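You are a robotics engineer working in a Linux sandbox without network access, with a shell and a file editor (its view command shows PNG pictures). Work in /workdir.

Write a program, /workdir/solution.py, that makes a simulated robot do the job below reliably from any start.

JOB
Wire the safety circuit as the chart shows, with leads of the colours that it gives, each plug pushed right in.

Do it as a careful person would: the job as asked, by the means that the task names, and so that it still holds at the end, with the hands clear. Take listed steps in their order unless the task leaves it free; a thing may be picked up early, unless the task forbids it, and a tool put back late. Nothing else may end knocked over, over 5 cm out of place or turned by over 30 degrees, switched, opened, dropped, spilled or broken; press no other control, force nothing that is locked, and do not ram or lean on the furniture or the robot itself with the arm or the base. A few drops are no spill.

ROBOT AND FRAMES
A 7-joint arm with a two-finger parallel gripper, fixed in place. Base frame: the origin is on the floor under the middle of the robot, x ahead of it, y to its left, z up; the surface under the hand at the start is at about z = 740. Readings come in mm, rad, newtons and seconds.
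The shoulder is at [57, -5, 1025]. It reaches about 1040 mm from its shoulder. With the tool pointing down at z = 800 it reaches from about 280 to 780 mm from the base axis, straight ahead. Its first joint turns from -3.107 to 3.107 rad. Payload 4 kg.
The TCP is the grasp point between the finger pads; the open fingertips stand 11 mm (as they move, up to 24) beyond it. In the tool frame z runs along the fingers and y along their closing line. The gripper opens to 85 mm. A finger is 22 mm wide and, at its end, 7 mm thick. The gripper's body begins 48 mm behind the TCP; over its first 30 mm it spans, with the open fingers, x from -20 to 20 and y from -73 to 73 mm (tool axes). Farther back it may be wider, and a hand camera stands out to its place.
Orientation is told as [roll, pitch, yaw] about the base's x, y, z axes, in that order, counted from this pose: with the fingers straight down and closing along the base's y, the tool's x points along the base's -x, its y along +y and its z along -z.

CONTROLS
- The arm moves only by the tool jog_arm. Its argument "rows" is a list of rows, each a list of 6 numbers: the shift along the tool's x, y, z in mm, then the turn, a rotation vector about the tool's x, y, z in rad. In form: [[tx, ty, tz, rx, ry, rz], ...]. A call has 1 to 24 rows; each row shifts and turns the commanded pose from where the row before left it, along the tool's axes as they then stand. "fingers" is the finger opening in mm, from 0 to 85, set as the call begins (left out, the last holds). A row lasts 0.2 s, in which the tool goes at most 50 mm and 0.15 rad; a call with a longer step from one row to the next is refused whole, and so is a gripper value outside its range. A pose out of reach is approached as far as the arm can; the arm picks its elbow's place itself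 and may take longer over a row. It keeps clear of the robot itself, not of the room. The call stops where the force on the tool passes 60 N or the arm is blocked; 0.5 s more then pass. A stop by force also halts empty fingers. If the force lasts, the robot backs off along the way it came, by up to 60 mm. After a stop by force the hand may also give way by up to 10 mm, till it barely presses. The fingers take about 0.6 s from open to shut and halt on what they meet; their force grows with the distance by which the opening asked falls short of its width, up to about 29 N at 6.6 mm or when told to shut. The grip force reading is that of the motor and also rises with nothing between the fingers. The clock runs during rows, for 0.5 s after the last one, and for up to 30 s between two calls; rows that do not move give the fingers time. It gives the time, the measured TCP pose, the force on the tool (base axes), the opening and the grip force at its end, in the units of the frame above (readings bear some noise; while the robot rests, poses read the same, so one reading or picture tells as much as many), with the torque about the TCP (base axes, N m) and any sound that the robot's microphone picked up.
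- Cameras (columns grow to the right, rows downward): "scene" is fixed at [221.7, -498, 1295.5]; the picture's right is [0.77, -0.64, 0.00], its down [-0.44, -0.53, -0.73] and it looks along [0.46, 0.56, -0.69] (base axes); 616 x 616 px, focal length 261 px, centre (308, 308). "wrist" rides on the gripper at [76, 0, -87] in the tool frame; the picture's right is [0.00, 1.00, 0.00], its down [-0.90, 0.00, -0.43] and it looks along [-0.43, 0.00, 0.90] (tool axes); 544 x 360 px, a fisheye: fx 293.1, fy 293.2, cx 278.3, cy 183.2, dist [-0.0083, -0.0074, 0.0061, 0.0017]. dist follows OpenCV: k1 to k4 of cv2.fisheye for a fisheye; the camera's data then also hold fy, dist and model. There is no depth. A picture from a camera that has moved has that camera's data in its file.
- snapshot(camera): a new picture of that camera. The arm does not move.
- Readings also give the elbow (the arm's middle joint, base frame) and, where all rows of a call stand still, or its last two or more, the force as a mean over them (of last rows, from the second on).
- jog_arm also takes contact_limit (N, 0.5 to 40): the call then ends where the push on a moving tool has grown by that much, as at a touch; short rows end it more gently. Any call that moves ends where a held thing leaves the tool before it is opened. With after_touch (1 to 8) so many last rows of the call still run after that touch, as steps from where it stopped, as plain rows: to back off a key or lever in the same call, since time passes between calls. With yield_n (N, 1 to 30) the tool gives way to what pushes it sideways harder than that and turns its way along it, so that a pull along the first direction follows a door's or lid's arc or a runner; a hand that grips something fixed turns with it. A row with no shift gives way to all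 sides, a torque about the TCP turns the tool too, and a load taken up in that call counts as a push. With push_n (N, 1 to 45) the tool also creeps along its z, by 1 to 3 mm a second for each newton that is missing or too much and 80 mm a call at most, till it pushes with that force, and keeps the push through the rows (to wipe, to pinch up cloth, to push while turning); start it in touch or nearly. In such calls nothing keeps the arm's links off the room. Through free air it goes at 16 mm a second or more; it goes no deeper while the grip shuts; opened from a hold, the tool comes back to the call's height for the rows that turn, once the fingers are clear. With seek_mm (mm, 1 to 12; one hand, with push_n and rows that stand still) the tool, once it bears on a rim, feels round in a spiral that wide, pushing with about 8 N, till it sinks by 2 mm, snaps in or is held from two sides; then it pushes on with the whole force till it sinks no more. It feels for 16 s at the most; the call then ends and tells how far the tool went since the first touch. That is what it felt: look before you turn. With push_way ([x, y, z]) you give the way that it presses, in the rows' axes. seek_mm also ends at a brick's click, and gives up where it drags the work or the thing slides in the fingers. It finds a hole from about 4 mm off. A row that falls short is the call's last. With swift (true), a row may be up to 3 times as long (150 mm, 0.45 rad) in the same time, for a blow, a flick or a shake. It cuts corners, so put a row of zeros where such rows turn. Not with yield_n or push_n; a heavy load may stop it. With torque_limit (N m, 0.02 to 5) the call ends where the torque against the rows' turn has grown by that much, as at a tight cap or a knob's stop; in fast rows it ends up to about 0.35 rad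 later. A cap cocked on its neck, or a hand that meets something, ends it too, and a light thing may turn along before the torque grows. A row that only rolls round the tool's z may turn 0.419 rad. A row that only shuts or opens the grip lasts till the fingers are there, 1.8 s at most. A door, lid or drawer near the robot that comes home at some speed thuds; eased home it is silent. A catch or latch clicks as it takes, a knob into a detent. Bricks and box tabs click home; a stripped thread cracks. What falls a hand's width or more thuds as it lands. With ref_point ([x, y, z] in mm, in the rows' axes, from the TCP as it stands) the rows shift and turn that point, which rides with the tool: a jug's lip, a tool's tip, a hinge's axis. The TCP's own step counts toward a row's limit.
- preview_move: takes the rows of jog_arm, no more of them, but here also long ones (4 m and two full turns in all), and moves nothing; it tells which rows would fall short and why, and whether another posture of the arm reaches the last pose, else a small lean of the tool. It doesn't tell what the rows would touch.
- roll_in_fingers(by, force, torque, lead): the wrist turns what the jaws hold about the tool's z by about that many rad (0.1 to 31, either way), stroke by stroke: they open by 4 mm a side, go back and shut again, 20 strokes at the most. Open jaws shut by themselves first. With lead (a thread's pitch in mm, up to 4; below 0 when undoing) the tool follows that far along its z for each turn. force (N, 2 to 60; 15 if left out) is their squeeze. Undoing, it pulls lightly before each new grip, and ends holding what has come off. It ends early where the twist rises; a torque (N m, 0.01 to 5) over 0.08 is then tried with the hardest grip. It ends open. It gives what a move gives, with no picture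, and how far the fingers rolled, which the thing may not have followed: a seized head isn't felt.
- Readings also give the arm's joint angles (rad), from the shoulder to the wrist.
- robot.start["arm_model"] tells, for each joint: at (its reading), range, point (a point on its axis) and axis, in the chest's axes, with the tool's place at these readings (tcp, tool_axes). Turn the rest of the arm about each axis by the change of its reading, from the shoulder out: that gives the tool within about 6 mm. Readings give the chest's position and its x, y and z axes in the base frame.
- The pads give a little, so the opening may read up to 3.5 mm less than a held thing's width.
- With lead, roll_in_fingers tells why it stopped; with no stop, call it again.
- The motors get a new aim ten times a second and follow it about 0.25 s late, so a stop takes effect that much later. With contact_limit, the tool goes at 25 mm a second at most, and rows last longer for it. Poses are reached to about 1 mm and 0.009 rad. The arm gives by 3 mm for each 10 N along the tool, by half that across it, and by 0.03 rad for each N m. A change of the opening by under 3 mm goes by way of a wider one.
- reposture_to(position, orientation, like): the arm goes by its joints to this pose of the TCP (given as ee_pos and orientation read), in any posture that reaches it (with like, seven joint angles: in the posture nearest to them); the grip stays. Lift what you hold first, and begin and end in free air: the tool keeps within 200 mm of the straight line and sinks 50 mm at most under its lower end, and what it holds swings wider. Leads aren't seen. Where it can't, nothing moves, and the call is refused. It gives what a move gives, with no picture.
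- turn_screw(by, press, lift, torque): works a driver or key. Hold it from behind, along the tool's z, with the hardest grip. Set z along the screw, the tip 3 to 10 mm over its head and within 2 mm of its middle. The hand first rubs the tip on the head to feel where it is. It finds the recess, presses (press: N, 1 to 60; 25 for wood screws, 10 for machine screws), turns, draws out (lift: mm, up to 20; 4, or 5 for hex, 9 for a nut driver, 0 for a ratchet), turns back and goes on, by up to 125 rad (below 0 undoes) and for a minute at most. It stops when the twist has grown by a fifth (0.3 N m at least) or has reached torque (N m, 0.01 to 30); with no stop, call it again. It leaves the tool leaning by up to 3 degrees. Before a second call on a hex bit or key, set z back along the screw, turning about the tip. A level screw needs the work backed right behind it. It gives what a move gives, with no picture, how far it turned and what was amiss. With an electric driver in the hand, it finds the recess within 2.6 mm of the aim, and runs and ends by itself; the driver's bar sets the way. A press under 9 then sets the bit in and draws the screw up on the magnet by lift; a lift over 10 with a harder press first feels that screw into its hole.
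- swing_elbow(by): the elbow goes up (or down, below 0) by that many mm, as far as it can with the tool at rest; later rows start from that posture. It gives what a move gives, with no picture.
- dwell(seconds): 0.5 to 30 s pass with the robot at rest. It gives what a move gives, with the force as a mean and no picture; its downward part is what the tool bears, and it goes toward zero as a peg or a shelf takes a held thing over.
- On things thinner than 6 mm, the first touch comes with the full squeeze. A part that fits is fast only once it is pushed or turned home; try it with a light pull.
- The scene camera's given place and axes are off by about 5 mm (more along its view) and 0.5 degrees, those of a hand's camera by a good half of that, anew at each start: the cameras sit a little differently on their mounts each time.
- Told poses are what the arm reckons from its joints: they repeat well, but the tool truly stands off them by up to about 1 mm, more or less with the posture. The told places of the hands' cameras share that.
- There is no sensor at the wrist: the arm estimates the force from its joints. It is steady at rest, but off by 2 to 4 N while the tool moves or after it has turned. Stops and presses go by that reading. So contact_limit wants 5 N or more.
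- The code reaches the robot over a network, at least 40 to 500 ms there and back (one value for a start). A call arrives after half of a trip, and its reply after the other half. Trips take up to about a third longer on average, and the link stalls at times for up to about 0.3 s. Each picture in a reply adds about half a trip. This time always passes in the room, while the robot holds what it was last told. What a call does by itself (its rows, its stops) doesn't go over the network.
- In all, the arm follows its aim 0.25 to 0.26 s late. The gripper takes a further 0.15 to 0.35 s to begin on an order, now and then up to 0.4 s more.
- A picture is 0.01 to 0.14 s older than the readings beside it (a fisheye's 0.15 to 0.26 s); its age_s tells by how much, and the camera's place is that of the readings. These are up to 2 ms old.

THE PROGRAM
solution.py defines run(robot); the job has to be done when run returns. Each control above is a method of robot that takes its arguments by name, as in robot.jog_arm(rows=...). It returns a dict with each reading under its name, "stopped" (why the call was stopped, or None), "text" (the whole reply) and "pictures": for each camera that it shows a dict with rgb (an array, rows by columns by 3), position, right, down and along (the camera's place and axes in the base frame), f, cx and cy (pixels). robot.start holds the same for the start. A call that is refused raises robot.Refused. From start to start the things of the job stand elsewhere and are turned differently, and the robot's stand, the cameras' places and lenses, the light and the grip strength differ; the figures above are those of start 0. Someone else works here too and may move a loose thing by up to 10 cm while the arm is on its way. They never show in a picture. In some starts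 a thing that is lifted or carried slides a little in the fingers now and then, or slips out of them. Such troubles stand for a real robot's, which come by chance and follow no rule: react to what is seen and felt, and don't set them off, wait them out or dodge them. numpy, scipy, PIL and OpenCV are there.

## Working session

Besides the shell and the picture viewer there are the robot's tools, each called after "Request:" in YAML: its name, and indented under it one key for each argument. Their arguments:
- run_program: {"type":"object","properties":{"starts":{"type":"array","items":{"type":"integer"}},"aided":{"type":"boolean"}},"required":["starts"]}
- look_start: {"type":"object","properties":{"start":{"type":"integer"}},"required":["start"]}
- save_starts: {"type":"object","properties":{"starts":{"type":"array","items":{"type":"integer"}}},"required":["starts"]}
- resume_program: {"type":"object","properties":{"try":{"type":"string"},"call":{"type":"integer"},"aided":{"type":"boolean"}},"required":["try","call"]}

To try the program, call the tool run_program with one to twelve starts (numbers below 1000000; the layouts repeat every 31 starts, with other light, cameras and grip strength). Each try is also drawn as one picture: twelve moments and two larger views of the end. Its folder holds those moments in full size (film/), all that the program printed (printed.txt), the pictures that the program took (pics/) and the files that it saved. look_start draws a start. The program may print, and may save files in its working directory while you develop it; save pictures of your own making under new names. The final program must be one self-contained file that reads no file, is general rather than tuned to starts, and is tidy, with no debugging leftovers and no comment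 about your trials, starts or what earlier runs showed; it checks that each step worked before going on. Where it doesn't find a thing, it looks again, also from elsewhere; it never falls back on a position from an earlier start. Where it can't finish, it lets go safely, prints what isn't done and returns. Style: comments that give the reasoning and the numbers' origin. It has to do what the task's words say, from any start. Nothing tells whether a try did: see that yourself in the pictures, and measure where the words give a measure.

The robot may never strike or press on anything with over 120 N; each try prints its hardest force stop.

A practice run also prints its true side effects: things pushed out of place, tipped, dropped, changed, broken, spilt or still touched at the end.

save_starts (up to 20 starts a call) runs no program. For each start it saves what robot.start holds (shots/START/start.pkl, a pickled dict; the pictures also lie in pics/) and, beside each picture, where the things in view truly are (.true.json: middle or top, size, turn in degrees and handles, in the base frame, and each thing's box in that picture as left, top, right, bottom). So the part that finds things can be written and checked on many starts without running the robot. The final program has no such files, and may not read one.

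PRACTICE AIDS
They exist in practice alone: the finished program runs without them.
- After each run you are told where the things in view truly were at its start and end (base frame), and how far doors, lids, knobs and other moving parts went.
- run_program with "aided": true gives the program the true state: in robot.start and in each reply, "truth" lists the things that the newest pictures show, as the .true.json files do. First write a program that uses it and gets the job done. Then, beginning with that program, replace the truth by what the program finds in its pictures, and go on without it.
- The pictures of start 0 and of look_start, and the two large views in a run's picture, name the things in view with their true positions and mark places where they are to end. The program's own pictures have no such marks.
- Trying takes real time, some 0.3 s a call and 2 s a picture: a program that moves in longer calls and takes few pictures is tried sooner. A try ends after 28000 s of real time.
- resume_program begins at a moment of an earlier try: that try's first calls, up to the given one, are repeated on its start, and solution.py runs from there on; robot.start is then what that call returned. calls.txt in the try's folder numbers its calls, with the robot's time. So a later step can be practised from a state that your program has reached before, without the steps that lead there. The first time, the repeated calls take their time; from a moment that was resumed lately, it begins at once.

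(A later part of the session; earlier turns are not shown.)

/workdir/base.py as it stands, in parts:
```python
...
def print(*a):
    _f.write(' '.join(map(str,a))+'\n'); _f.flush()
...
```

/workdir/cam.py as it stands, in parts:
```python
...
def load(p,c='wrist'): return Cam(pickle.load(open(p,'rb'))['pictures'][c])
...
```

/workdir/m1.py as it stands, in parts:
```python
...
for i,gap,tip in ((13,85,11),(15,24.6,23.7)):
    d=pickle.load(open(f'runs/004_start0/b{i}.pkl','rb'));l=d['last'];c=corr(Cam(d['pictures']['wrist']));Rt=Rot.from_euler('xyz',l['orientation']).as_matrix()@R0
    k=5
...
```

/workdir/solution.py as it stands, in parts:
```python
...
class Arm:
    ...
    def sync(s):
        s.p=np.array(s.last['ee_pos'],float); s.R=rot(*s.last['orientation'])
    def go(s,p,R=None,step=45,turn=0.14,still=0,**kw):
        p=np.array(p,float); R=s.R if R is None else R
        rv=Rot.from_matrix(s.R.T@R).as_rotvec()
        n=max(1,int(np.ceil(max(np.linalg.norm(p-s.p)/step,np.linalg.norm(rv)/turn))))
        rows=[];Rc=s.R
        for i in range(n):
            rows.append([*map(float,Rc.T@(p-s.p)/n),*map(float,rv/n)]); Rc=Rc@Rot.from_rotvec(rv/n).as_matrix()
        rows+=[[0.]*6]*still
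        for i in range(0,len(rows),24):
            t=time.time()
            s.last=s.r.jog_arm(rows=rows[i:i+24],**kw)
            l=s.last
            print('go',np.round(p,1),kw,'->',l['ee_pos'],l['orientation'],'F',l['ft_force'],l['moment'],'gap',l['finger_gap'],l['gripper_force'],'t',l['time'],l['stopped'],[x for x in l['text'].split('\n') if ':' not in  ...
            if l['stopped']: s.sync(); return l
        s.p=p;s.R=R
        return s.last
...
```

View /workdir/v/a.png

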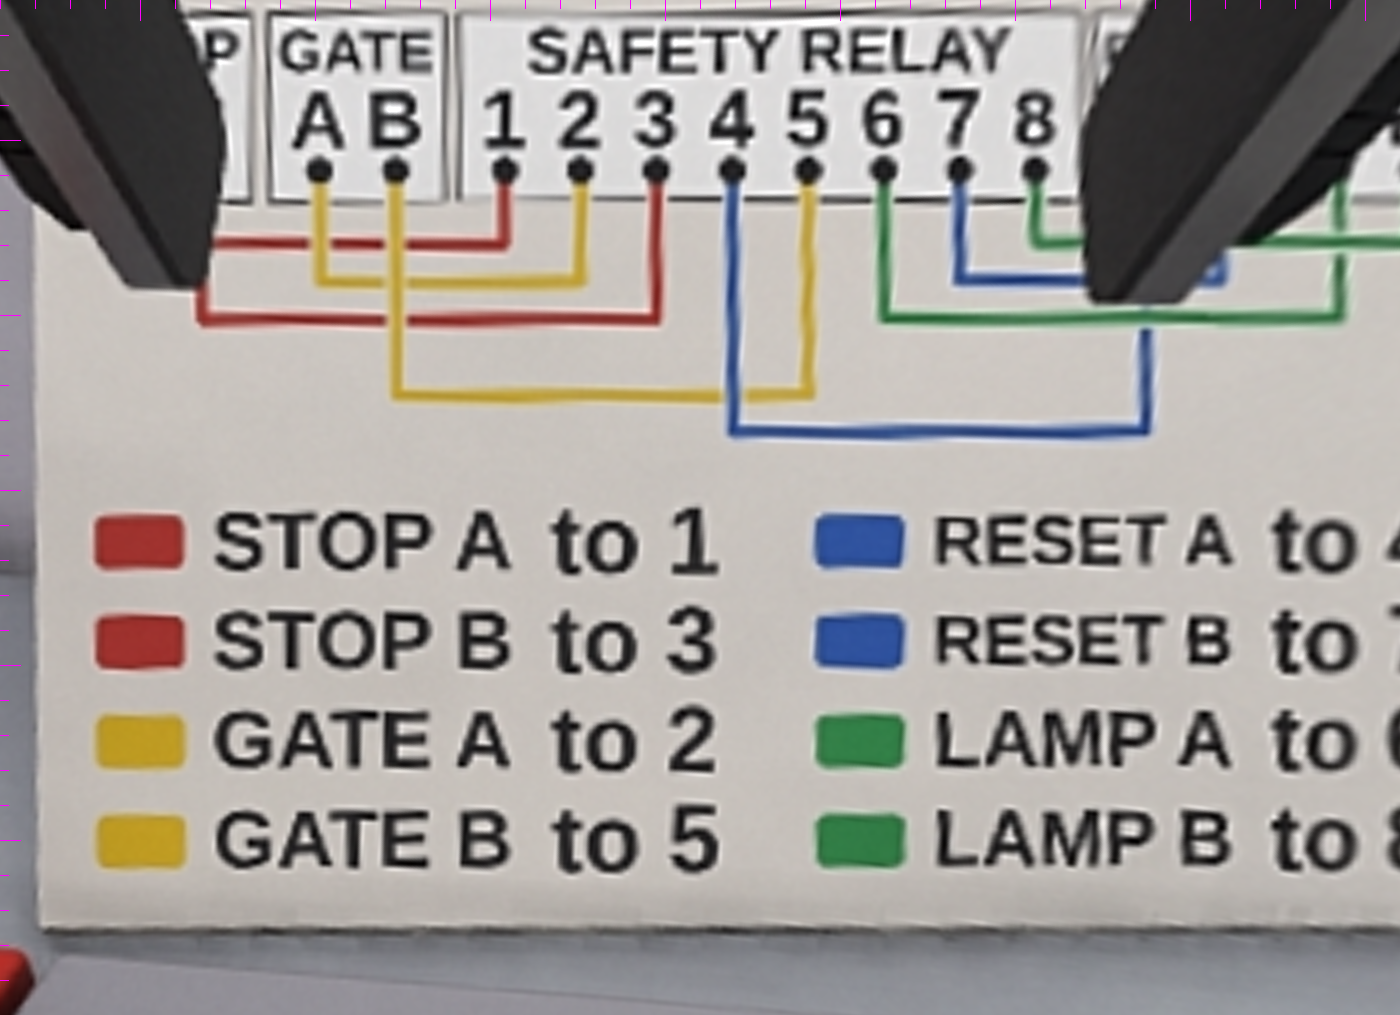

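```bash
mkdir -p /workdir/src; cd /workdir
cat > src/p1_base.py <<'EOF'
"""Wire the safety circuit: read the chart, then plug the leads in one by one.

All lengths are in mm and all angles in rad, in the robot's base frame.
"""
import itertools
from dataclasses import dataclass

import cv2
import numpy as np
from scipy import ndimage
from scipy.optimize import least_squares
from scipy.spatial import cKDTree
from scipy.spatial.transform import Rotation

# The shapes below were measured in calibrated pictures of the wrist camera.

# The board: its sockets from left to right, and how far left of its middle each one is.
SOCKET_NAMES = ["STOP A", "STOP B", "GATE A", "GATE B", *"12345678",
                "RESET A", "RESET B", "LAMP A", "LAMP B"]
SOCKET_LEFT = np.array([289, 255, 202, 168, 119, 85, 51, 17,
                        -17, -51, -85, -119, -168, -202, -255, -289], float)
SOCKET_HEIGHT = 34.0        # over the table
MODULE_HEIGHT = 60.0
BOARD_HALF_WIDTH = 332.0    # of its base plate
MODULE_LEFT = {"yellow": 272, "red": 185, "blue": -185, "green": -272}

# A plug, along its axis from where the cable enters: boot, barrel, pin.
BARREL_START, BARREL_END, PIN_END = 10.0, 43.0, 59.0
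BARREL_MIDDLE = (BARREL_START + BARREL_END) / 2
PLUG_RADIUS = 6.5
CABLE_RADIUS = 2.0
CABLE_LENGTH = 330.0

# Hue (degrees) and saturation of the leads, once the table is balanced to grey.
COLOURS = {"red": (3, 0.68), "yellow": (44, 0.73), "blue": (219, 0.64), "green": (133, 0.54)}

# The arm, from its arm_model, and the gripper.
UPPER_ARM, FOREARM, WRIST_TO_TCP = 421.0, 314.0, 310.0
FINGER_TIP = 24.1           # beyond the TCP when nearly shut, found by touching the table
FINGER_HALF_WIDTH = 11.0
FINGER_THICKNESS = 7.0
OPEN = 85

UP = np.array([0.0, 0.0, 1.0])


class Setback(Exception):
    """A step did not work, but may after a fresh look."""


class GiveUp(Exception):
    """The job cannot go on."""


def unit(v):
    return v / np.maximum(np.linalg.norm(v, axis=-1, keepdims=True), 1e-9)


def wrap(angle):
    return (angle + np.pi) % (2 * np.pi) - np.pi


def heading(yaw, climb=0.0):
    return np.array([np.cos(yaw) * np.cos(climb), np.sin(yaw) * np.cos(climb), np.sin(climb)])


def tool_axes(yaw=0.0, lean=0.0, roll=0.0):
    """The tool's axes as columns; with lean the fingers point ahead of straight down."""
    return Rotation.from_euler("xyz", [roll, -lean, yaw]).as_matrix() @ np.diag([-1.0, 1.0, -1.0])


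def sample(image, uv, outside=0.0):
    """Bilinear samples of a one-channel image at (column, row) places."""
    return ndimage.map_coordinates(image, [uv[..., 1], uv[..., 0]], order=1, cval=outside)


def peak_offset(before, peak, after):
    """Where the parabola through three neighbouring samples has its top."""
    return (before - after) / (2 * min(before - 2 * peak + after, -1e-9))


# ---------------------------------------------------------------- pictures

class Shot:
    """A picture of the wrist camera with its fisheye model."""

    def __init__(self, data, gap, mount_error):
        self.rgb = np.asarray(data["rgb"], np.float32)
        self.value = self.rgb.max(axis=2)
        self.gap = gap
        self.focal = np.array([data["f"], data.get("fy", data["f"])])
        self.centre = np.array([data["cx"], data["cy"]])
        self.distortion = np.array([*data["dist"][::-1], 1.0])
        self.told_origin = np.array(data["position"], float)
        u, _, vt = np.linalg.svd([data["right"], data["down"], data["along"]])
        self.told_axes = u @ vt
        self.correct(mount_error)
        self.cover = self._colour_cover()

    def correct(self, mount_error):
        """Apply the camera's shift and turn on its mount (six numbers, in its own axes)."""
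        self.origin = self.told_origin + mount_error[:3] @ self.told_axes
        self.axes = Rotation.from_rotvec(mount_error[3:]).as_matrix() @ self.told_axes

    def _colour_cover(self):
        """For each lead colour, the share of each pixel that has this colour."""
        grey = (self.value - self.rgb.min(axis=2) < 0.25 * self.value) & (self.value > 70)
        cast = np.median(unit(self.rgb[grey]), axis=0) if grey.any() else np.ones(3)
        balanced = (self.rgb * cast.mean() / cast).astype(np.float32)
        hue, saturation, value = cv2.split(cv2.cvtColor(balanced, cv2.COLOR_RGB2HSV))
        # Near black, saturation is only grain.
        saturation *= np.minimum(value / 45, 1)
        cover = {}
        for name, (own_hue, own_saturation) in COLOURS.items():
            near = np.clip((24 - np.abs((hue - own_hue + 180) % 360 - 180)) / 8, 0, 1)
            cover[name] = near * np.clip((saturation - 0.08) / (own_saturation - 0.14), 0, 1)
        return cover

    def project(self, points):
        q = (np.asarray(points, float) - self.origin) @ self.axes.T
        radius = np.maximum(np.hypot(q[..., 0], q[..., 1]), 1e-9)
        angle = np.arctan2(radius, q[..., 2])
        bent = angle * np.polyval(self.distortion, angle ** 2)
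        return q[..., :2] * (bent / radius)[..., None] * self.focal + self.centre

    def rays(self, pixels):
        m = (np.asarray(pixels, float) - self.centre) / self.focal
        angle = bent = np.linalg.norm(m, axis=-1, keepdims=True)
        for _ in range(5):
            angle = bent / np.polyval(self.distortion, angle ** 2)
        return np.concatenate([unit(m) * np.sin(angle), np.cos(angle)], axis=-1) @ self.axes

    def on_level(self, pixels, z):
        rays = self.rays(pixels)
        return self.origin + rays * (z - self.origin[2]) / rays[..., 2:]

    def shows(self, points, margin=4):
        uv = self.project(points)
        size = np.array(self.value.shape[::-1])
        return np.all((uv > margin) & (uv < size - 1 - margin), axis=-1)

    def flatten(self, images, points, outside=0.0):
        """Resample images of this shot on a grid of points in space."""
        uv = self.project(points).astype(np.float32)
        return [cv2.remap(image, uv[..., 0], uv[..., 1], cv2.INTER_LINEAR, borderValue=outside)
                for image in images]


def grid(origin, row_axis, rows, column_axis, columns):
    """Points of a plane: origin + rows[i] * row_axis + columns[j] * column_axis."""
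    return (origin + np.asarray(rows)[:, None, None] * row_axis
            + np.asarray(columns)[None, :, None] * column_axis)


EOF
cat > src/p2_arm.py <<'EOF'
# ---------------------------------------------------------------- the arm

class Arm:
    """Moves to poses in the base frame and takes pictures."""

    def __init__(self, robot):
        self.robot = robot
        self.shoulder = (np.array(robot.start["chest position"], float)
                         + robot.start["arm_model"]["point"][1])
        self.mount_error = np.zeros(6)
        self._mounts = []
        self._note(robot.start)
        self._aim = self.position, self.axes

    def _note(self, reply):
        self.reply = reply
        self.position = np.array(reply["ee_pos"], float)
        roll, pitch, yaw = reply["orientation"]
        self.axes = tool_axes(yaw, -pitch, roll)
        self.force = np.array(reply["ft_force"], float)
        self.gap = float(reply["finger_gap"])
        self.side = 1 if reply["joint angles"][6] > 0 else -1

    def _rows(self, poses, step):
        """Rows through the poses; the last ones are shorter, so that the arm ends at rest."""
        rows = []
        position, axes = self._aim
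        for index, (goal, goal_axes) in enumerate(poses):
            shift, turn = goal - position, Rotation.from_matrix(axes.T @ goal_axes).as_rotvec()
            need = max(np.linalg.norm(shift) / step, np.linalg.norm(turn) / 0.14, 0.01)
            shares = [1.0] * int(np.ceil(need))
            if index == len(poses) - 1 and np.linalg.norm(shift) / len(shares) > 10:
                shares += [0.5, 0.15]
            for share in np.array(shares) / sum(shares):
                rows.append([*(share * shift @ axes).tolist(), *(share * turn).tolist()])
                axes = axes @ Rotation.from_rotvec(share * turn).as_matrix()
            position = goal
        return rows

    def follow(self, poses, step=45, wait=0, pressing=False, **options):
        """Go through (position, axes) poses. Returns False if the call was stopped.

        Rows count from the commanded pose. In free air that is taken to be the measured one,
        which keeps errors from adding up; when pressing, it lies beyond it.
        """
        rows = self._rows(poses, step) + [[0.0] * 6] * wait
        self.heard = ""
        for first in range(0, len(rows), 24):
            self._note(self.robot.jog_arm(rows=rows[first:first + 24], **options))
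            self.heard += str(self.reply.get("heard") or "")
            if self.reply["stopped"]:
                self._aim = self.position, self.axes
                return False
        self._aim = poses[-1]
        if not pressing and np.linalg.norm(self.force) < 4:
            self._aim = self.position, self.axes
        return True

    def move(self, position, axes=None, **options):
        return self.follow([(position, self._aim[1] if axes is None else axes)], **options)

    def set_fingers(self, gap):
        self.follow([self._aim], wait=1, pressing=True, fingers=gap)

    def look(self):
        shot = Shot(self.robot.snapshot(camera="wrist")["pictures"]["wrist"], self.gap,
                    self.mount_error)
        # The camera's axes are told more finely than the tool's, so the tool's are taken from
        # them, by way of the mean turn between the two.
        self._mounts.append(shot.told_axes @ self.axes)
        u, _, vt = np.linalg.svd(np.sum(self._mounts, axis=0))
        shot.tool = self.position, shot.told_axes.T @ u @ vt
        return shot

    def stretch(self, position, axes):
        """The distance from the shoulder to the wrist."""
        return np.linalg.norm(position - WRIST_TO_TCP * axes[:, 2] - self.shoulder)

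    def swing(self, position, axes, side):
        """How far the elbow has to swing from upright for this pose (inf: out of reach).

        With the camera toward the robot, the last joint is near an end of its range, the one or
        the other (side). It stops 0.09 short of half a turn, and the elbow makes up the rest.
        """
        line = position - WRIST_TO_TCP * axes[:, 2] - self.shoulder
        length = np.linalg.norm(line)
        if not 260 < length < UPPER_ARM + FOREARM - 12:
            return np.inf
        corner = np.arccos((FOREARM ** 2 + length ** 2 - UPPER_ARM ** 2) / (2 * FOREARM * length))
        level = unit(np.cross(UP, line))
        swings = np.linspace(-1.4, 1.4, 57)[:, None]
        elbow_way = np.cos(swings) * np.cross(unit(line), level) + np.sin(swings) * level
        forearm = (np.cos(corner) * unit(line) - np.sin(corner) * elbow_way) @ axes
        from_end = -side * np.arctan2(-forearm[:, 1], -forearm[:, 0])
        good = (from_end > 0.13) & (from_end < 3.0)
        return np.abs(swings[good]).min() if good.any() else np.inf

    def change_side(self):
        """Unwind the wrist to the other end of its range. The hand must be empty and high."""
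        reach = self.position - self.shoulder
        bearing = float(np.arctan2(reach[1], reach[0]))
        side = -self.side
        self._note(self.robot.reposture_to(
            position=self.position.tolist(), orientation=[0.0, 0.0, bearing - 0.3 * side],
            like=[bearing, 0.5, 0.0, 1.5, 0.0, 1.1, (np.pi - 0.3) * side]))
        self._aim = self.position, self.axes
        if self.side != side:
            raise Setback("the wrist did not unwind")


EOF
cat > src/p3_board.py <<'EOF'
# ---------------------------------------------------------------- the board and the chart

class Board:
    """The row of modules; its origin is on the socket faces, at the middle of the socket row."""

    def __init__(self, origin, yaw):
        self.origin, self.yaw = np.array(origin, float), float(yaw)
        self.inward, self.left = heading(yaw), heading(yaw + np.pi / 2)
        self.table = self.origin[2] - SOCKET_HEIGHT
        self.sockets = self.origin + SOCKET_LEFT[:, None] * self.left

    def point(self, inward, left, height):
        return self.origin + inward * self.inward + left * self.left + (height - SOCKET_HEIGHT) * UP

    def local(self, points):
        """Coordinates as point() takes them."""
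        axes = np.array([self.inward, self.left, UP])
        return (points - self.origin) @ axes.T + SOCKET_HEIGHT * UP


def find_board(shot, table):
    """Find the board roughly by the coloured tops and white labels of its modules."""
    cell = 3.0
    reach = np.arange(-200, 201) * cell
    inward, left = np.meshgrid(np.arange(-10, 41) * cell, np.arange(-115, 116) * cell,
                               indexing="ij")
    best_score, best = 0.0, None
    middle = shot.on_level(shot.centre, table + MODULE_HEIGHT)
    for yaw in np.radians(np.arange(-30, 31, 2)):
        points = grid(middle, heading(yaw), reach[80:-80], heading(yaw + np.pi / 2), reach)
        covers = shot.flatten([shot.cover[colour] for colour in MODULE_LEFT], points)
        score = 0
        for cover, own_left in zip(covers, MODULE_LEFT.values()):
            # A top is 80 x 80; the label takes its front half.
            within = np.abs(left - own_left) < 38
            back = within & (inward > 40) & (inward < 80)
            around = (np.abs(left - own_left) < 60) & (inward > 0) & (inward < 105) & ~back
            pattern = (back / back.sum() - around / around.sum()).astype(np.float32)
            score = score + cv2.matchTemplate(cover, pattern, cv2.TM_CCORR) / len(MODULE_LEFT)
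        i, j = np.unravel_index(score.argmax(), score.shape)
        if score[i, j] > best_score:
            best_score = score[i, j]
            best = Board(points[i + 10, j + 115] + (SOCKET_HEIGHT - MODULE_HEIGHT) * UP, yaw)
    return best if best_score > 0.3 else None


def find_sockets(shot, board, search):
    """Pixels of the sockets' middles, by index, sought within search of where board has them."""
    cell = 1 / 3
    radius = np.hypot(*np.meshgrid(*[np.arange(-28, 29) * cell] * 2))
    # A socket is a dark hole inside a dark ring.
    light = ((radius > 2.4) & (radius < 4.6)) | (radius > 7.5)
    pattern = cv2.GaussianBlur(light.astype(np.float32), (0, 0), 1.7)
    half = int(search / cell)
    offsets = np.arange(-half - 28, half + 29) * cell
    found = {}
    for index, socket in enumerate(board.sockets):
        if not shot.shows(socket, margin=20):
            continue
        face, = shot.flatten([shot.value], grid(socket, UP, offsets, board.left, offsets))
        score = cv2.matchTemplate(face, pattern, cv2.TM_CCOEFF_NORMED)
        i, j = np.unravel_index(score.argmax(), score.shape)
        if score[i, j] > 0.72 and 0 < i < 2 * half and 0 < j < 2 * half:
            up = i - half + peak_offset(*score[i - 1:i + 2, j])
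            left = j - half + peak_offset(*score[i, j - 1:j + 2])
            found[index] = shot.project(socket + cell * (up * UP + left * board.left))
    return found


def calibrate(shots, board):
    """Fit the board's pose and the camera's error on its mount to the sockets in the shots."""
    guess = np.r_[np.zeros(6), board.origin, board.yaw, np.zeros(3 * len(shots))]
    for search in (14, 5):
        seen = [find_sockets(shot, board, search) for shot in shots]

        def misfit(x):
            sockets = Board(x[6:9], x[9]).sockets
            # The mount is off by about 3 mm and 0.3 degrees, each told pose by some tenths of a mm.
            parts = [x[:3] / 4, x[3:6] / 0.007, x[10:] / 0.3]
            for shot, found, slip in zip(shots, seen, x[10:].reshape(-1, 3)):
                shot.correct(x[:6])
                if found:
                    pixels = shot.project(sockets[list(found)] + slip)
                    parts.append((pixels - list(found.values())).ravel() / 0.2)
            return np.concatenate(parts)

        guess = least_squares(misfit, guess, loss="soft_l1", x_scale="jac").x
        errors = misfit(guess)
        board = Board(guess[6:9], guess[9])
    if sum(len(found) >= 3 for found in seen) < 4 or np.median(np.abs(errors)) > 2:
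        return None
    return board, guess[:6]


def find_chart(shot, table):
    """The chart's frame (origin, right, up), from the eight colour swatches of its list.

    They stand in two columns 205.4 apart and four rows 28.55 apart, the lowest 27 over the table,
    on a card that leans back by 30 degrees. The origin is the lower left swatch.
    """
    swatches = np.array(list(itertools.product((0, 205.4), 28.55 * np.arange(4))))

    def frame(x):
        return x[:3], heading(x[3] - np.pi / 2), heading(x[3], x[4])

    def pixels(x):
        origin, right, up = frame(x)
        return shot.project(origin + swatches @ [right, up])

    blobs = []
    for cover in shot.cover.values():
        _, _, stats, middles = cv2.connectedComponentsWithStats((cover > 0.6).astype(np.uint8))
        area, box = stats[:, 4], stats[:, 2] * stats[:, 3]
        blobs += list(middles[(area > 25) & (area < 900) & (area > 0.5 * box)])
    if len(blobs) < len(swatches):
        return None
    blobs, slope = np.array(blobs), np.pi / 3
    tree = cKDTree(blobs)
    guesses = []
    for left, right in itertools.permutations(shot.on_level(blobs, table + 27), 2):
        if abs(np.linalg.norm(right - left) - swatches[-1, 0]) < 12:
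            guesses.append(np.r_[left, np.arctan2(*(right - left)[1::-1]) + np.pi / 2, slope])
    if not guesses:
        return None
    guess = min(guesses, key=lambda x: tree.query(pixels(x))[0].sum())
    matched = blobs[tree.query(pixels(guess))[1]]
    fit = least_squares(lambda x: np.r_[(pixels(x) - matched).ravel(), (x[4] - slope) / 0.01],
                        guess, x_scale="jac")
    return frame(fit.x) if np.abs(fit.fun).max() < 2 else None


def read_chart(shot, table):
    """The chart's wires as (colour, left socket, right socket), or None if it is not all plain.

    Its diagram shows the socket row at a scale of 0.637. Each wire goes down from one terminal,
    across, and up to the other.
    """
    chart = find_chart(shot, table)
    if chart is None:
        return None
    origin, right, up = chart
    points = grid(origin + 185 * up + 180 * right, -up, np.arange(85), right, np.arange(-200, 201))
    terminals = np.round(200 - 0.637 * SOCKET_LEFT).astype(int)
    candidates = []
    for colour, cover in zip(shot.cover, shot.flatten(shot.cover.values(), points)):
        # The card is cream: only what is more coloured than its surroundings is a line.
        line = cv2.morphologyEx(cover, cv2.MORPH_TOPHAT, np.ones((13, 13)))
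        line = cv2.dilate((line > 0.2).astype(np.float32), np.ones((5, 5)))
        for a, b in itertools.combinations(range(len(terminals)), 2):
            depth = np.arange(1, len(line) + 1)
            legs = [np.cumsum(line[:, terminals[end]]) / depth for end in (a, b)]
            across = line[:, terminals[a]:terminals[b]].mean(axis=1)
            # Both legs have to end at the crossbar, or it is some other wire's.
            beyond = np.roll(line[:, terminals[[a, b]]].max(axis=1), -7)
            score = (np.minimum.reduce([*legs, across]) - beyond)[8:-7].max()
            candidates.append((score, colour, a, b))
    wires, taken = [], set()
    for score, colour, a, b in sorted(candidates, reverse=True):
        if score > 0.7 and not taken & {a, b}:
            wires.append((colour, a, b))
            taken |= {a, b}
    return sorted(wires, key=lambda wire: wire[1]) if len(taken) == len(terminals) else None


EOF
cat > src/hook.py <<'EOF'


# ===== development hook
import pickle as _pk, time as _tm
_log = open('log.txt', 'w'); _rec = open('rec.pkl', 'wb'); _now = [0, 0]
def dbg(*a):
    _log.write('[%d %.0f] ' % tuple(_now) + ' '.join(str(np.round(x, 2).tolist()) if isinstance(x, (np.ndarray, float, np.floating)) else str(x) for x in a) + '\n'); _log.flush()
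class _Spy:
    def __init__(s, r):
        s._r = r; s.start = r.start; s.Refused = r.Refused
        _pk.dump(('start', {}, dict(r.start)), _rec)
    def __getattr__(s, n):
        def f(**k):
            try: r = getattr(s._r, n)(**k)
            except s.Refused as e:
                dbg('REFUSED', n, e); _now[0] += 1; _pk.dump((n, k, {'refused': str(e)}), _rec); raise
            _now[0] += 1; _now[1] = r.get('time', _now[1])
            _pk.dump((n, k, dict(r)), _rec); _rec.flush()
            if 'ee_pos' in r:
                dbg('  .', n[:3], len(k.get('rows', [])), {a: b for a, b in k.items() if a not in ('rows', 'like')} or '', r['ee_pos'], r['orientation'], 'F', r['ft_force'], 'g', r['finger_gap'], 'j7', r['joint angles'][6], r.get('heard') or '', r['stopped'] or '')
            return r
        return f
_run = run
def run(robot):
    t = _tm.time(); c = _tm.process_time()
    _run(_Spy(robot))
    dbg('END real', _tm.time() - t, 'cpu', _tm.process_time() - c)
EOF
cat > /tmp/t.py <<'EOF'
def run(robot):
    arm = Arm(robot)
    arm.move(np.array([540., 40, 1080]), tool_axes(), wait=1, fingers=OPEN)
    shots = [arm.look()]
    board = find_board(shots[0], 740.)
    dbg('rough', board.origin, board.yaw)
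    def view(p, yaw, lean):
        for d in np.arange(0, 1.5, .05):
            R = tool_axes(board.yaw + yaw - arm.side * d, lean)
            if arm.swing(p, R, arm.side) < 1.0: break
        dbg('view', p, yaw - arm.side * d, arm.swing(p, R, arm.side))
        arm.move(p, R, wait=1); shots.append(arm.look()); return shots[-1]
    ch = view(board.point(10, 0, 300), 0, 0.7)
    s = arm.side
    view(board.point(-20, -170 * s, 120), -0.5 * s, 0.25)
    view(board.point(-20, 0, 110), 0, 0.5)
    view(board.point(-25, 0, 110), 0.3 * s, 0.05)
    view(board.point(-25, 0, 110), -0.7 * s, 0.05)
    view(board.point(-20, 190 * s, 120), 0.3 * s, 0.25)
    board, arm.mount_error = calibrate(shots, board)
    dbg('board', board.origin, np.degrees(board.yaw), arm.mount_error[:3], np.degrees(arm.mount_error[3:]))
    dbg('chart', read_chart(ch, board.table))
    for left in (300, 100, -100, -300):
        view(board.point(-180, left * s, 230), 0, -0.15)
EOF
cat src/p1* src/p2* src/p3* /tmp/t.py src/hook.py > solution.py
```

```text
(no output)
```

Request:
run_program:
  starts: [0,1,3,9,10,13]
  aided: true

```text
start 0: the program ran to its end; ended at 29 s after 22 calls; force stops 0; side effects: none; picture: runs/006_start0/film.png
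truly, at the start (base frame, mm): red lead middle [413.0, 405.0, 743.0]; red plug middle [517.0, 358.0, 746.0], turned -124.0 degrees; red plug middle [494.0, 325.0, 746.0], turned -124.0 degrees; red lead middle [400.0, 234.0, 743.0]; red plug middle [509.0, 270.0, 746.0], turned -82.0 degrees; red plug middle [514.0, 230.0, 746.0], turned -82.0 degrees; yellow lead middle [438.0, 176.0, 743.0]; yellow plug middle [552.0, 188.0, 746.0], turned -94.0 degrees; yellow plug middle [549.0, 148.0, 746.0], turned -94.0 degrees; yellow lead middle [433.0, 34.0, 743.0]; yellow plug middle [539.0, 76.0, 746.0], turned -79.0 degrees; yellow plug middle [547.0, 37.0, 746.0], turned -79.0 degrees; blue lead middle [469.0, -90.0, 743.0]; blue plug middle [582.0, -68.0, 746.0], turned -89.0 degrees; blue plug middle [583.0, -108.0, 746.0], turned -89.0 degrees; blue lead middle [468.0, -166.0, 743.0]
truly, at the end (base frame, mm): red lead middle [413.0, 405.0, 743.0]; red plug middle [517.0, 358.0, 746.0], turned -124.0 degrees; red plug middle [494.0, 325.0, 746.0], turned -124.0 degrees; red lead middle [400.0, 234.0, 743.0]; red plug middle [509.0, 270.0, 746.0], turned -82.0 degrees; red plug middle [514.0, 230.0, 746.0], turned -82.0 degrees; yellow lead middle [438.0, 176.0, 743.0]; yellow plug middle [552.0, 188.0, 746.0], turned -94.0 degrees; yellow plug middle [549.0, 148.0, 746.0], turned -94.0 degrees; yellow lead middle [433.0, 34.0, 743.0]; yellow plug middle [539.0, 76.0, 746.0], turned -79.0 degrees; yellow plug middle [547.0, 37.0, 746.0], turned -79.0 degrees; blue lead middle [469.0, -90.0, 743.0]; blue plug middle [582.0, -68.0, 746.0], turned -89.0 degrees; blue plug middle [583.0, -108.0, 746.0], turned -89.0 degrees; blue lead middle [468.0, -166.0, 743.0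]

start 1: the program ran to its end; ended at 37 s after 22 calls; force stops 0; side effects: none; picture: runs/006_start1/film.png
truly, at the start (base frame, mm): red lead middle [370.0, 339.0, 743.0]; red plug middle [462.0, 407.0, 746.0], turned -64.0 degrees; red plug middle [479.0, 371.0, 746.0], turned -64.0 degrees; red lead middle [450.0, 340.0, 746.0]; red plug middle [566.0, 335.0, 746.0], turned -116.0 degrees; red plug middle [549.0, 299.0, 746.0], turned -116.0 degrees; yellow lead middle [450.0, 178.0, 743.0]; yellow plug middle [555.0, 224.0, 746.0], turned -77.0 degrees; yellow plug middle [564.0, 185.0, 746.0], turned -77.0 degrees; yellow lead middle [452.0, 117.0, 743.0]; yellow plug middle [564.0, 141.0, 746.0], turned -88.0 degrees; yellow plug middle [565.0, 101.0, 746.0], turned -88.0 degrees; blue lead middle [452.0, 20.0, 746.0]; blue plug middle [563.0, 47.0, 746.0], turned -83.0 degrees; blue plug middle [564.0, 28.0, 746.0], turned -82.0 degrees; blue lead middle [486.0, -25.0, 748.0]
truly, at the end (base frame, mm): red lead middle [370.0, 339.0, 743.0]; red plug middle [462.0, 407.0, 746.0], turned -64.0 degrees; red plug middle [479.0, 371.0, 746.0], turned -64.0 degrees; red lead middle [450.0, 340.0, 746.0]; red plug middle [566.0, 335.0, 746.0], turned -116.0 degrees; red plug middle [549.0, 299.0, 746.0], turned -116.0 degrees; yellow lead middle [450.0, 178.0, 743.0]; yellow plug middle [555.0, 224.0, 746.0], turned -77.0 degrees; yellow plug middle [564.0, 185.0, 746.0], turned -77.0 degrees; yellow lead middle [452.0, 117.0, 743.0]; yellow plug middle [564.0, 141.0, 746.0], turned -88.0 degrees; yellow plug middle [565.0, 101.0, 746.0], turned -88.0 degrees; blue lead middle [452.0, 20.0, 746.0]; blue plug middle [563.0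, 47.0, 746.0], turned -83.0 degrees; blue plug middle [564.0, 28.0, 746.0], turned -82.0 degrees; blue lead middle [486.0, -25.0, 748.0]

start 3: the program ran to its end; ended at 27 s after 22 calls; force stops 0; side effects: none; picture: runs/006_start3/film.png
truly, at the start (base frame, mm): red lead middle [592.0, 382.0, 743.0]; red plug middle [704.0, 360.0, 746.0], turned -111.0 degrees; red plug middle [689.0, 323.0, 746.0], turned -111.0 degrees; red lead middle [390.0, 183.0, 745.0]; red plug middle [503.0, 212.0, 746.0], turned -82.0 degrees; red plug middle [500.0, 179.0, 746.0], turned -85.0 degrees; yellow lead middle [405.0, 139.0, 743.0]; yellow plug middle [519.0, 121.0, 746.0], turned -109.0 degrees; yellow plug middle [504.0, 85.0, 746.0], turned -104.0 degrees; yellow lead middle [416.0, -1.0, 743.0]; yellow plug middle [529.0, 17.0, 746.0], turned -91.0 degrees; yellow plug middle [528.0, -23.0, 746.0], turned -91.0 degrees; blue lead middle [405.0, -112.0, 743.0]; blue plug middle [511.0, -67.0, 746.0], turned -77.0 degrees; blue plug middle [520.0, -106.0, 746.0], turned -77.0 degrees; blue lead middle [387.0, -233.0, 743.0]
truly, at the end (base frame, mm): red lead middle [592.0, 382.0, 743.0]; red plug middle [704.0, 360.0, 746.0], turned -111.0 degrees; red plug middle [689.0, 323.0, 746.0], turned -111.0 degrees; red lead middle [390.0, 183.0, 745.0]; red plug middle [503.0, 212.0, 746.0], turned -82.0 degrees; red plug middle [500.0, 179.0, 746.0], turned -85.0 degrees; yellow lead middle [405.0, 139.0, 743.0]; yellow plug middle [519.0, 121.0, 746.0], turned -109.0 degrees; yellow plug middle [504.0, 85.0, 746.0], turned -104.0 degrees; yellow lead middle [416.0, -1.0, 743.0]; yellow plug middle [529.0, 17.0, 746.0], turned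 -91.0 degrees; yellow plug middle [528.0, -23.0, 746.0], turned -91.0 degrees; blue lead middle [405.0, -112.0, 743.0]; blue plug middle [511.0, -67.0, 746.0], turned -77.0 degrees; blue plug middle [520.0, -106.0, 746.0], turned -77.0 degrees; blue lead middle [387.0, -233.0, 743.0]

start 9: the program ran to its end; ended at 30 s after 22 calls; force stops 0; side effects: none; picture: runs/006_start9/film.png
truly, at the start (base frame, mm): red lead middle [433.0, 404.0, 743.0]; red plug middle [532.0, 460.0, 746.0], turned -71.0 degrees; red plug middle [546.0, 423.0, 746.0], turned -71.0 degrees; red lead middle [453.0, 310.0, 743.0]; red plug middle [555.0, 361.0, 746.0], turned -74.0 degrees; red plug middle [566.0, 322.0, 746.0], turned -74.0 degrees; yellow lead middle [422.0, 229.0, 744.0]; yellow plug middle [536.0, 269.0, 746.0], turned -79.0 degrees; yellow plug middle [526.0, 239.0, 747.0], turned -70.0 degrees; yellow lead middle [467.0, 179.0, 745.0]; yellow plug middle [579.0, 186.0, 746.0], turned -98.0 degrees; yellow plug middle [580.0, 149.0, 746.0], turned -97.0 degrees; blue lead middle [436.0, 8.0, 744.0]; blue plug middle [531.0, 75.0, 746.0], turned -61.0 degrees; blue plug middle [539.0, 49.0, 746.0], turned -60.0 degrees; blue lead middle [471.0, -40.0, 744.0]
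truly, at the end (base frame, mm): red lead middle [433.0, 404.0, 743.0]; red plug middle [532.0, 460.0, 746.0], turned -71.0 degrees; red plug middle [546.0, 423.0, 746.0], turned -71.0 degrees; red lead middle [453.0, 310.0, 743.0]; red plug middle [555.0, 361.0, 746.0], turned -74.0 degrees; red plug middle [566.0, 322.0, 746.0], turned -74.0 degrees; yellow lead middle [422.0, 229.0, 744.0]; yellow plug middle [536.0, 269.0, 746.0], turned -79.0 degrees; yellow plug middle [526.0, 239.0, 747.0], turned -70.0 degrees; yellow lead middle [467.0, 179.0, 745.0]; yellow plug middle [579.0, 186.0, 746.0], turned -98.0 degrees; yellow plug middle [580.0, 149.0, 746.0], turned -97.0 degrees; blue lead middle [436.0, 8.0, 744.0]; blue plug middle [531.0, 75.0, 746.0], turned -61.0 degrees; blue plug middle [539.0, 49.0, 746.0], turned -60.0 degrees; blue lead middle [471.0, -40.0, 744.0]

start 10: the program crashed; ended at 18 s after 14 calls; force stops 0; side effects: none; picture: runs/006_start10/film.png
truly, at the start (base frame, mm): red lead middle [538.0, 528.0, 743.0]; red plug middle [650.0, 505.0, 746.0], turned -112.0 degrees; red plug middle [635.0, 468.0, 746.0], turned -112.0 degrees; red lead middle [508.0, 335.0, 743.0]; red plug middle [619.0, 364.0, 746.0], turned -86.0 degrees; red plug middle [622.0, 324.0, 746.0], turned -86.0 degrees; yellow lead middle [469.0, 279.0, 743.0]; yellow plug middle [583.0, 283.0, 746.0], turned -98.0 degrees; yellow plug middle [578.0, 244.0, 746.0], turned -98.0 degrees; yellow lead middle [485.0, 108.0, 743.0]; yellow plug middle [595.0, 140.0, 746.0], turned -84.0 degrees; yellow plug middle [599.0, 100.0, 746.0], turned -84.0 degrees; blue lead middle [529.0, 26.0, 743.0]; blue plug middle [642.0, 45.0,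 746.0], turned -91.0 degrees; blue plug middle [642.0, 5.0, 746.0], turned -91.0 degrees; blue lead middle [422.0, -17.0, 743.0]
truly, at the end (base frame, mm): red lead middle [538.0, 528.0, 743.0]; red plug middle [650.0, 505.0, 746.0], turned -112.0 degrees; red plug middle [635.0, 468.0, 746.0], turned -112.0 degrees; red lead middle [508.0, 335.0, 743.0]; red plug middle [619.0, 364.0, 746.0], turned -86.0 degrees; red plug middle [622.0, 324.0, 746.0], turned -86.0 degrees; yellow lead middle [469.0, 279.0, 743.0]; yellow plug middle [583.0, 283.0, 746.0], turned -98.0 degrees; yellow plug middle [578.0, 244.0, 746.0], turned -98.0 degrees; yellow lead middle [485.0, 108.0, 743.0]; yellow plug middle [595.0, 140.0, 746.0], turned -84.0 degrees; yellow plug middle [599.0, 100.0, 746.0], turned -84.0 degrees; blue lead middle [529.0, 26.0, 743.0]; blue plug middle [642.0, 45.0, 746.0], turned -91.0 degrees; blue plug middle [642.0, 5.0, 746.0], turned -91.0 degrees; blue lead middle [422.0, -17.0, 743.0]
Traceback (most recent call last):
  File "solution.py", line 478, in run
    _run(_Spy(robot))
    ~~~~^^^^^^^^^^^^^
  File "solution.py", line 448, in run
    board, arm.mount_error = calibrate(shots, board)
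    ^^^^^^^^^^^^^^^^^^^^^^
TypeError: cannot unpack non-iterable NoneType object

start 13: the program crashed; ended at 21 s after 14 calls; force stops 0; side effects: none; picture: runs/006_start13/film.png
truly, at the start (base frame, mm): red lead middle [559.0, 398.0, 743.0]; red plug middle [668.0, 367.0, 746.0], turned -116.0 degrees; red plug middle [651.0, 331.0, 746.0], turned -116.0 degrees; red lead middle [483.0, 213.0, 743.0]; red plug middle [580.0, 273.0, 746.0], turned -69.0 degrees; red plug middle [595.0, 236.0, 746.0], turned -69.0 degrees; yellow lead middle [545.0, 115.0, 743.0]; yellow plug middle [644.0, 173.0, 746.0], turned -70.0 degrees; yellow plug middle [658.0, 136.0, 746.0], turned -70.0 degrees; yellow lead middle [514.0, 25.0, 743.0]; yellow plug middle [626.0, 51.0, 746.0], turned -87.0 degrees; yellow plug middle [628.0, 11.0, 746.0], turned -87.0 degrees; blue lead middle [581.0, -56.0, 743.0]; blue plug middle [695.0, -41.0, 746.0], turned -92.0 degrees; blue plug middle [693.0, -81.0, 746.0], turned -92.0 degrees; blue lead middle [539.0, -183.0, 743.0]
truly, at the end (base frame, mm): red lead middle [559.0, 398.0, 743.0]; red plug middle [668.0, 367.0, 746.0], turned -116.0 degrees; red plug middle [651.0, 331.0, 746.0], turned -116.0 degrees; red lead middle [483.0, 213.0, 743.0]; red plug middle [580.0, 273.0, 746.0], turned -69.0 degrees; red plug middle [595.0, 236.0, 746.0], turned -69.0 degrees; yellow lead middle [545.0, 115.0, 743.0]; yellow plug middle [644.0, 173.0, 746.0], turned -70.0 degrees; yellow plug middle [658.0, 136.0, 746.0], turned -70.0 degrees; yellow lead middle [514.0, 25.0, 743.0]; yellow plug middle [626.0, 51.0, 746.0], turned -87.0 degrees; yellow plug middle [628.0, 11.0, 746.0], turned -87.0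 degrees; blue lead middle [581.0, -56.0, 743.0]; blue plug middle [695.0, -41.0, 746.0], turned -92.0 degrees; blue plug middle [693.0, -81.0, 746.0], turned -92.0 degrees; blue lead middle [539.0, -183.0, 743.0]
Traceback (most recent call last):
  File "solution.py", line 478, in run
    _run(_Spy(robot))
    ~~~~^^^^^^^^^^^^^
  File "solution.py", line 448, in run
    board, arm.mount_error = calibrate(shots, board)
    ^^^^^^^^^^^^^^^^^^^^^^
TypeError: cannot unpack non-iterable NoneType object
```

```bash
cd /workdir; for d in runs/00[6-9]* runs/01*; do echo $d; grep -E 'rough|board|chart|END' $d/log.txt; done
```

```text
runs/006_start0
[2 2] rough [645.89, -1.77, 774.0] 0.0
[14 18] board [644.22, 1.32, 774.42] 0.1 [-0.31, -0.45, 3.08] [-0.17, -0.05, 0.12]
[14 18] chart [('red', 0, 4), ('red', 1, 6), ('yellow', 2, 5), ('yellow', 3, 8), ('blue', 7, 12), ('green', 9, 14), ('blue', 10, 13), ('green', 11, 15)]
[22 29] END real 39.45 cpu 1.42
runs/006_start1
[2 2] rough [640.71, 50.33, 774.0] 0.0
[14 23] board [642.59, 49.29, 774.8] -0.07 [-1.44, 1.9, -2.44] [-0.02, -0.12, 0.09]
[14 23] chart [('red', 0, 4), ('red', 1, 6), ('yellow', 2, 5), ('yellow', 3, 8), ('blue', 7, 12), ('green', 9, 14), ('blue', 10, 13), ('green', 11, 15)]
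[22 36] END real 43.56 cpu 1.4
runs/006_start10
[2 3] rough [620.69, 108.74, 774.0] 0.0
runs/006_start13
[2 3] rough [669.8, 1.28, 774.0] 0.0
runs/006_start3
[2 2] rough [644.86, -52.22, 774.0] 0.0
[14 17] board [644.53, -49.12, 775.01] -0.06 [2.2, -0.8, 1.25] [-0.08, 0.03, 0.08]
[14 17] chart [('red', 0, 4), ('red', 1, 6), ('yellow', 2, 5), ('yellow', 3, 8), ('blue', 7, 12), ('green', 9, 14), ('blue', 10, 13), ('green', 11, 15)]
[22 27] END real 35.36 cpu 1.34
runs/006_start9
[2 2] rough [644.82, 98.05, 774.0] 0.0
[14 19] board [643.86, 99.36, 775.4] -0.07 [-0.59, 0.78, 5.43] [0.05, 0.19, 0.21]
[14 19] chart None
[22 30] END real 40.86 cpu 1.4
runs/01*grep: runs/01*/log.txt: No such file or directory
```

```bash
cd /workdir; cat > dev.py <<'EOF'
import glob,pickle,sys,json
from PIL import Image
for f in sorted(glob.glob('/workdir/src/p*.py')): exec(compile(open(f).read(),f,'exec'))
def dbg(*a): print(*[np.round(x,2).tolist() if isinstance(x,(np.ndarray,float,np.floating)) else x for x in a])
def rec(run):
    out=[];f=open(f'/workdir/runs/{run}/rec.pkl','rb')
    while True:
        try: out.append(pickle.load(f))
        except EOFError: return out
def shots_of(run,err=np.zeros(6),only=None):
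    out={};M=[]
    for i,(n,k,r) in enumerate(rec(run)):
        if 'ee_pos' in r: last=r
        if n=='snapshot' and k['camera']=='wrist':
            d=r['pictures']['wrist'];ro,pi,ya=last['orientation'];M.append(np.array([d['right'],d['down'],d['along']])@tool_axes(ya,-pi,ro))
            if only is not None and i not in only: continue
            s=Shot(d,last['finger_gap'],err);u,_,vt=np.linalg.svd(np.sum(M,0));s.tool=np.array(last['ee_pos']),s.told_axes.T@u@vt;s.truth=r.get('truth');out[i]=s
    return out
def sheet(ims,cols,name='v/a.png',scale=1):
    h=max(i.shape[0] for i in ims);w=max(i.shape[1] for i in ims)
    W=np.zeros((h*-(-len(ims)//cols),w*cols,3),np.uint8)
    for k,i in enumerate(ims):
        if i.ndim==2:i=np.dstack([i]*3)
        W[k//cols*h:k//cols*h+i.shape[0],k%cols*w:k%cols*w+i.shape[1]]=np.clip(i,0,255)
    if scale!=1:W=cv2.resize(W,None,fx=scale,fy=scale,interpolation=cv2.INTER_AREA if scale<1 else cv2.INTER_CUBIC)
    Image.fromarray(W).save('/workdir/'+name)
EOF
python -c "
from dev import *
L=[]
for r in ('006_start9','006_start10','006_start13'):
    s=list(shots_of(r).values()); L+=[s[0].rgb,s[1].rgb,255*sum(s[1].cover.values())]
sheet(L,3,scale=.8)
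"
```

```text
(no output)
```

View /workdir/v/a.png

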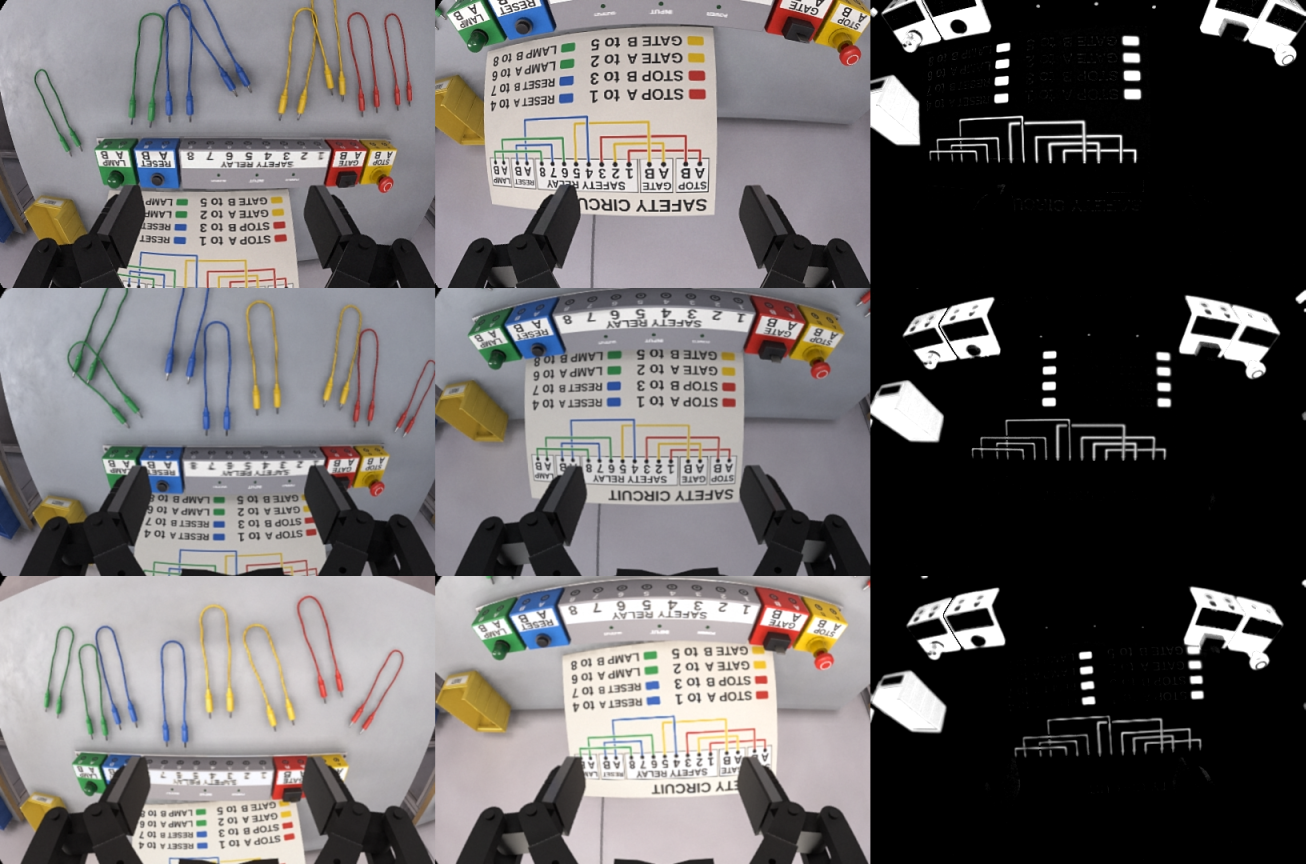

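```bash
cd /workdir; python - <<'EOF'
s=open('src/p3_board.py').read()
a=s.index('def find_board');b=s.index('def find_sockets')
s=s[:a]+'''def find_board(shot, table):
    """Find the board roughly by its modules: coloured front, white label, coloured top."""
    cell = 3.0
    reach = np.arange(-200, 201) * cell
    inward, left = np.meshgrid(np.arange(31) * cell, np.arange(-115, 116) * cell, indexing="ij")
    middle = shot.on_level(shot.centre, table)
    # Height, span from the front, and sign of each part's colour.
    parts = [(48, (0, 3), 1), (MODULE_HEIGHT, (5, 35), -1), (MODULE_HEIGHT, (42, 78), 1)]
    best_score, best = 0.0, None
    for yaw in np.radians(np.arange(-30, 31, 2)):
        points = grid(middle, heading(yaw), reach[70:-70], heading(yaw + np.pi / 2), reach)
        score = 0
        for height, (near, far), sign in parts:
            covers = shot.flatten([shot.cover[name] for name in MODULE_LEFT], points + height * UP)
            for cover, own_left in zip(covers, MODULE_LEFT.values()):
                patch = np.float32((np.abs(left - own_left) < 40) & (inward >= near) & (inward <= far))
                score = score + sign * cv2.matchTemplate(cover, patch / patch.sum(), cv2.TM_CCORR)
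        i, j = np.unravel_index(score.argmax(), score.shape)
        if score[i, j] > best_score:
            best_score, best = score[i, j], Board(points[i, j + 115] + SOCKET_HEIGHT * UP, yaw)
    # A module in full view scores about 1.6.
    return best if best_score > len(MODULE_LEFT) else None


'''+s[b:]
open('src/p3_board.py','w').write(s)
EOF
python -c "
from dev import *
import dev,time
for n in (0,1,3,9,10,13):
    s=list(shots_of(f'006_start{n}').values());t=time.time();b=find_board(s[0],740.);dbg(n,b and b.origin,b and b.yaw,time.time()-t)
    c=find_chart(s[1],740.5);dbg(*(c or [None]));print(read_chart(s[1],740.5))
"
```

```text
0 [647.63, -1.78, 774.0] 0.0 1.23
[808.25, 160.78, 770.2] [0.11, -0.99, 0.0] [0.5, 0.06, 0.87]
[('red', 0, 4), ('red', 1, 6), ('yellow', 2, 5), ('yellow', 3, 8), ('blue', 7, 12), ('green', 9, 14), ('blue', 10, 13), ('green', 11, 15)]
1 [642.36, 50.19, 774.0] 0.0 1.01
[821.95, 308.4, 765.03] [-0.04, -1.0, 0.0] [0.5, -0.02, 0.87]
[('red', 0, 4), ('red', 1, 6), ('yellow', 2, 5), ('yellow', 3, 8), ('blue', 7, 12), ('green', 9, 14), ('blue', 10, 13), ('green', 11, 15)]
3 [646.44, -52.19, 774.0] 0.0 1.07
[776.94, 177.05, 769.34] [0.05, -1.0, 0.0] [0.5, 0.03, 0.87]
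[('red', 0, 4), ('red', 1, 6), ('yellow', 2, 5), ('yellow', 3, 8), ('blue', 7, 12), ('green', 9, 14), ('blue', 10, 13), ('green', 11, 15)]
9 [646.4, 100.91, 774.0] 0.0 1.13
[777.41, 155.94, 768.91] [0.02, -1.0, 0.0] [0.5, 0.01, 0.87]
[('red', 0, 4), ('red', 1, 6), ('yellow', 2, 5), ('yellow', 3, 8), ('blue', 7, 12), ('green', 9, 14), ('blue', 10, 13), ('green', 11, 15)]
10 [691.36, 102.78, 774.0] 0.0 1.14
[819.49, 236.45, 764.14] [-0.0, -1.0, 0.0] [0.5, -0.0, 0.87]
[('red', 0, 4), ('red', 1, 6), ('yellow', 2, 5), ('yellow', 3, 8), ('blue', 7, 12), ('green', 9, 14), ('blue', 10, 13), ('green', 11, 15)]
13 [740.49, 1.26, 774.0] 0.0 1.15
[872.69, 189.16, 766.56] [0.13, -0.99, 0.0] [0.5, 0.07, 0.87]
[('red', 0, 4), ('red', 1, 6), ('yellow', 2, 5), ('yellow', 3, 8), ('blue', 7, 12), ('green', 9, 14), ('blue', 10, 13), ('green', 11, 15)]
```

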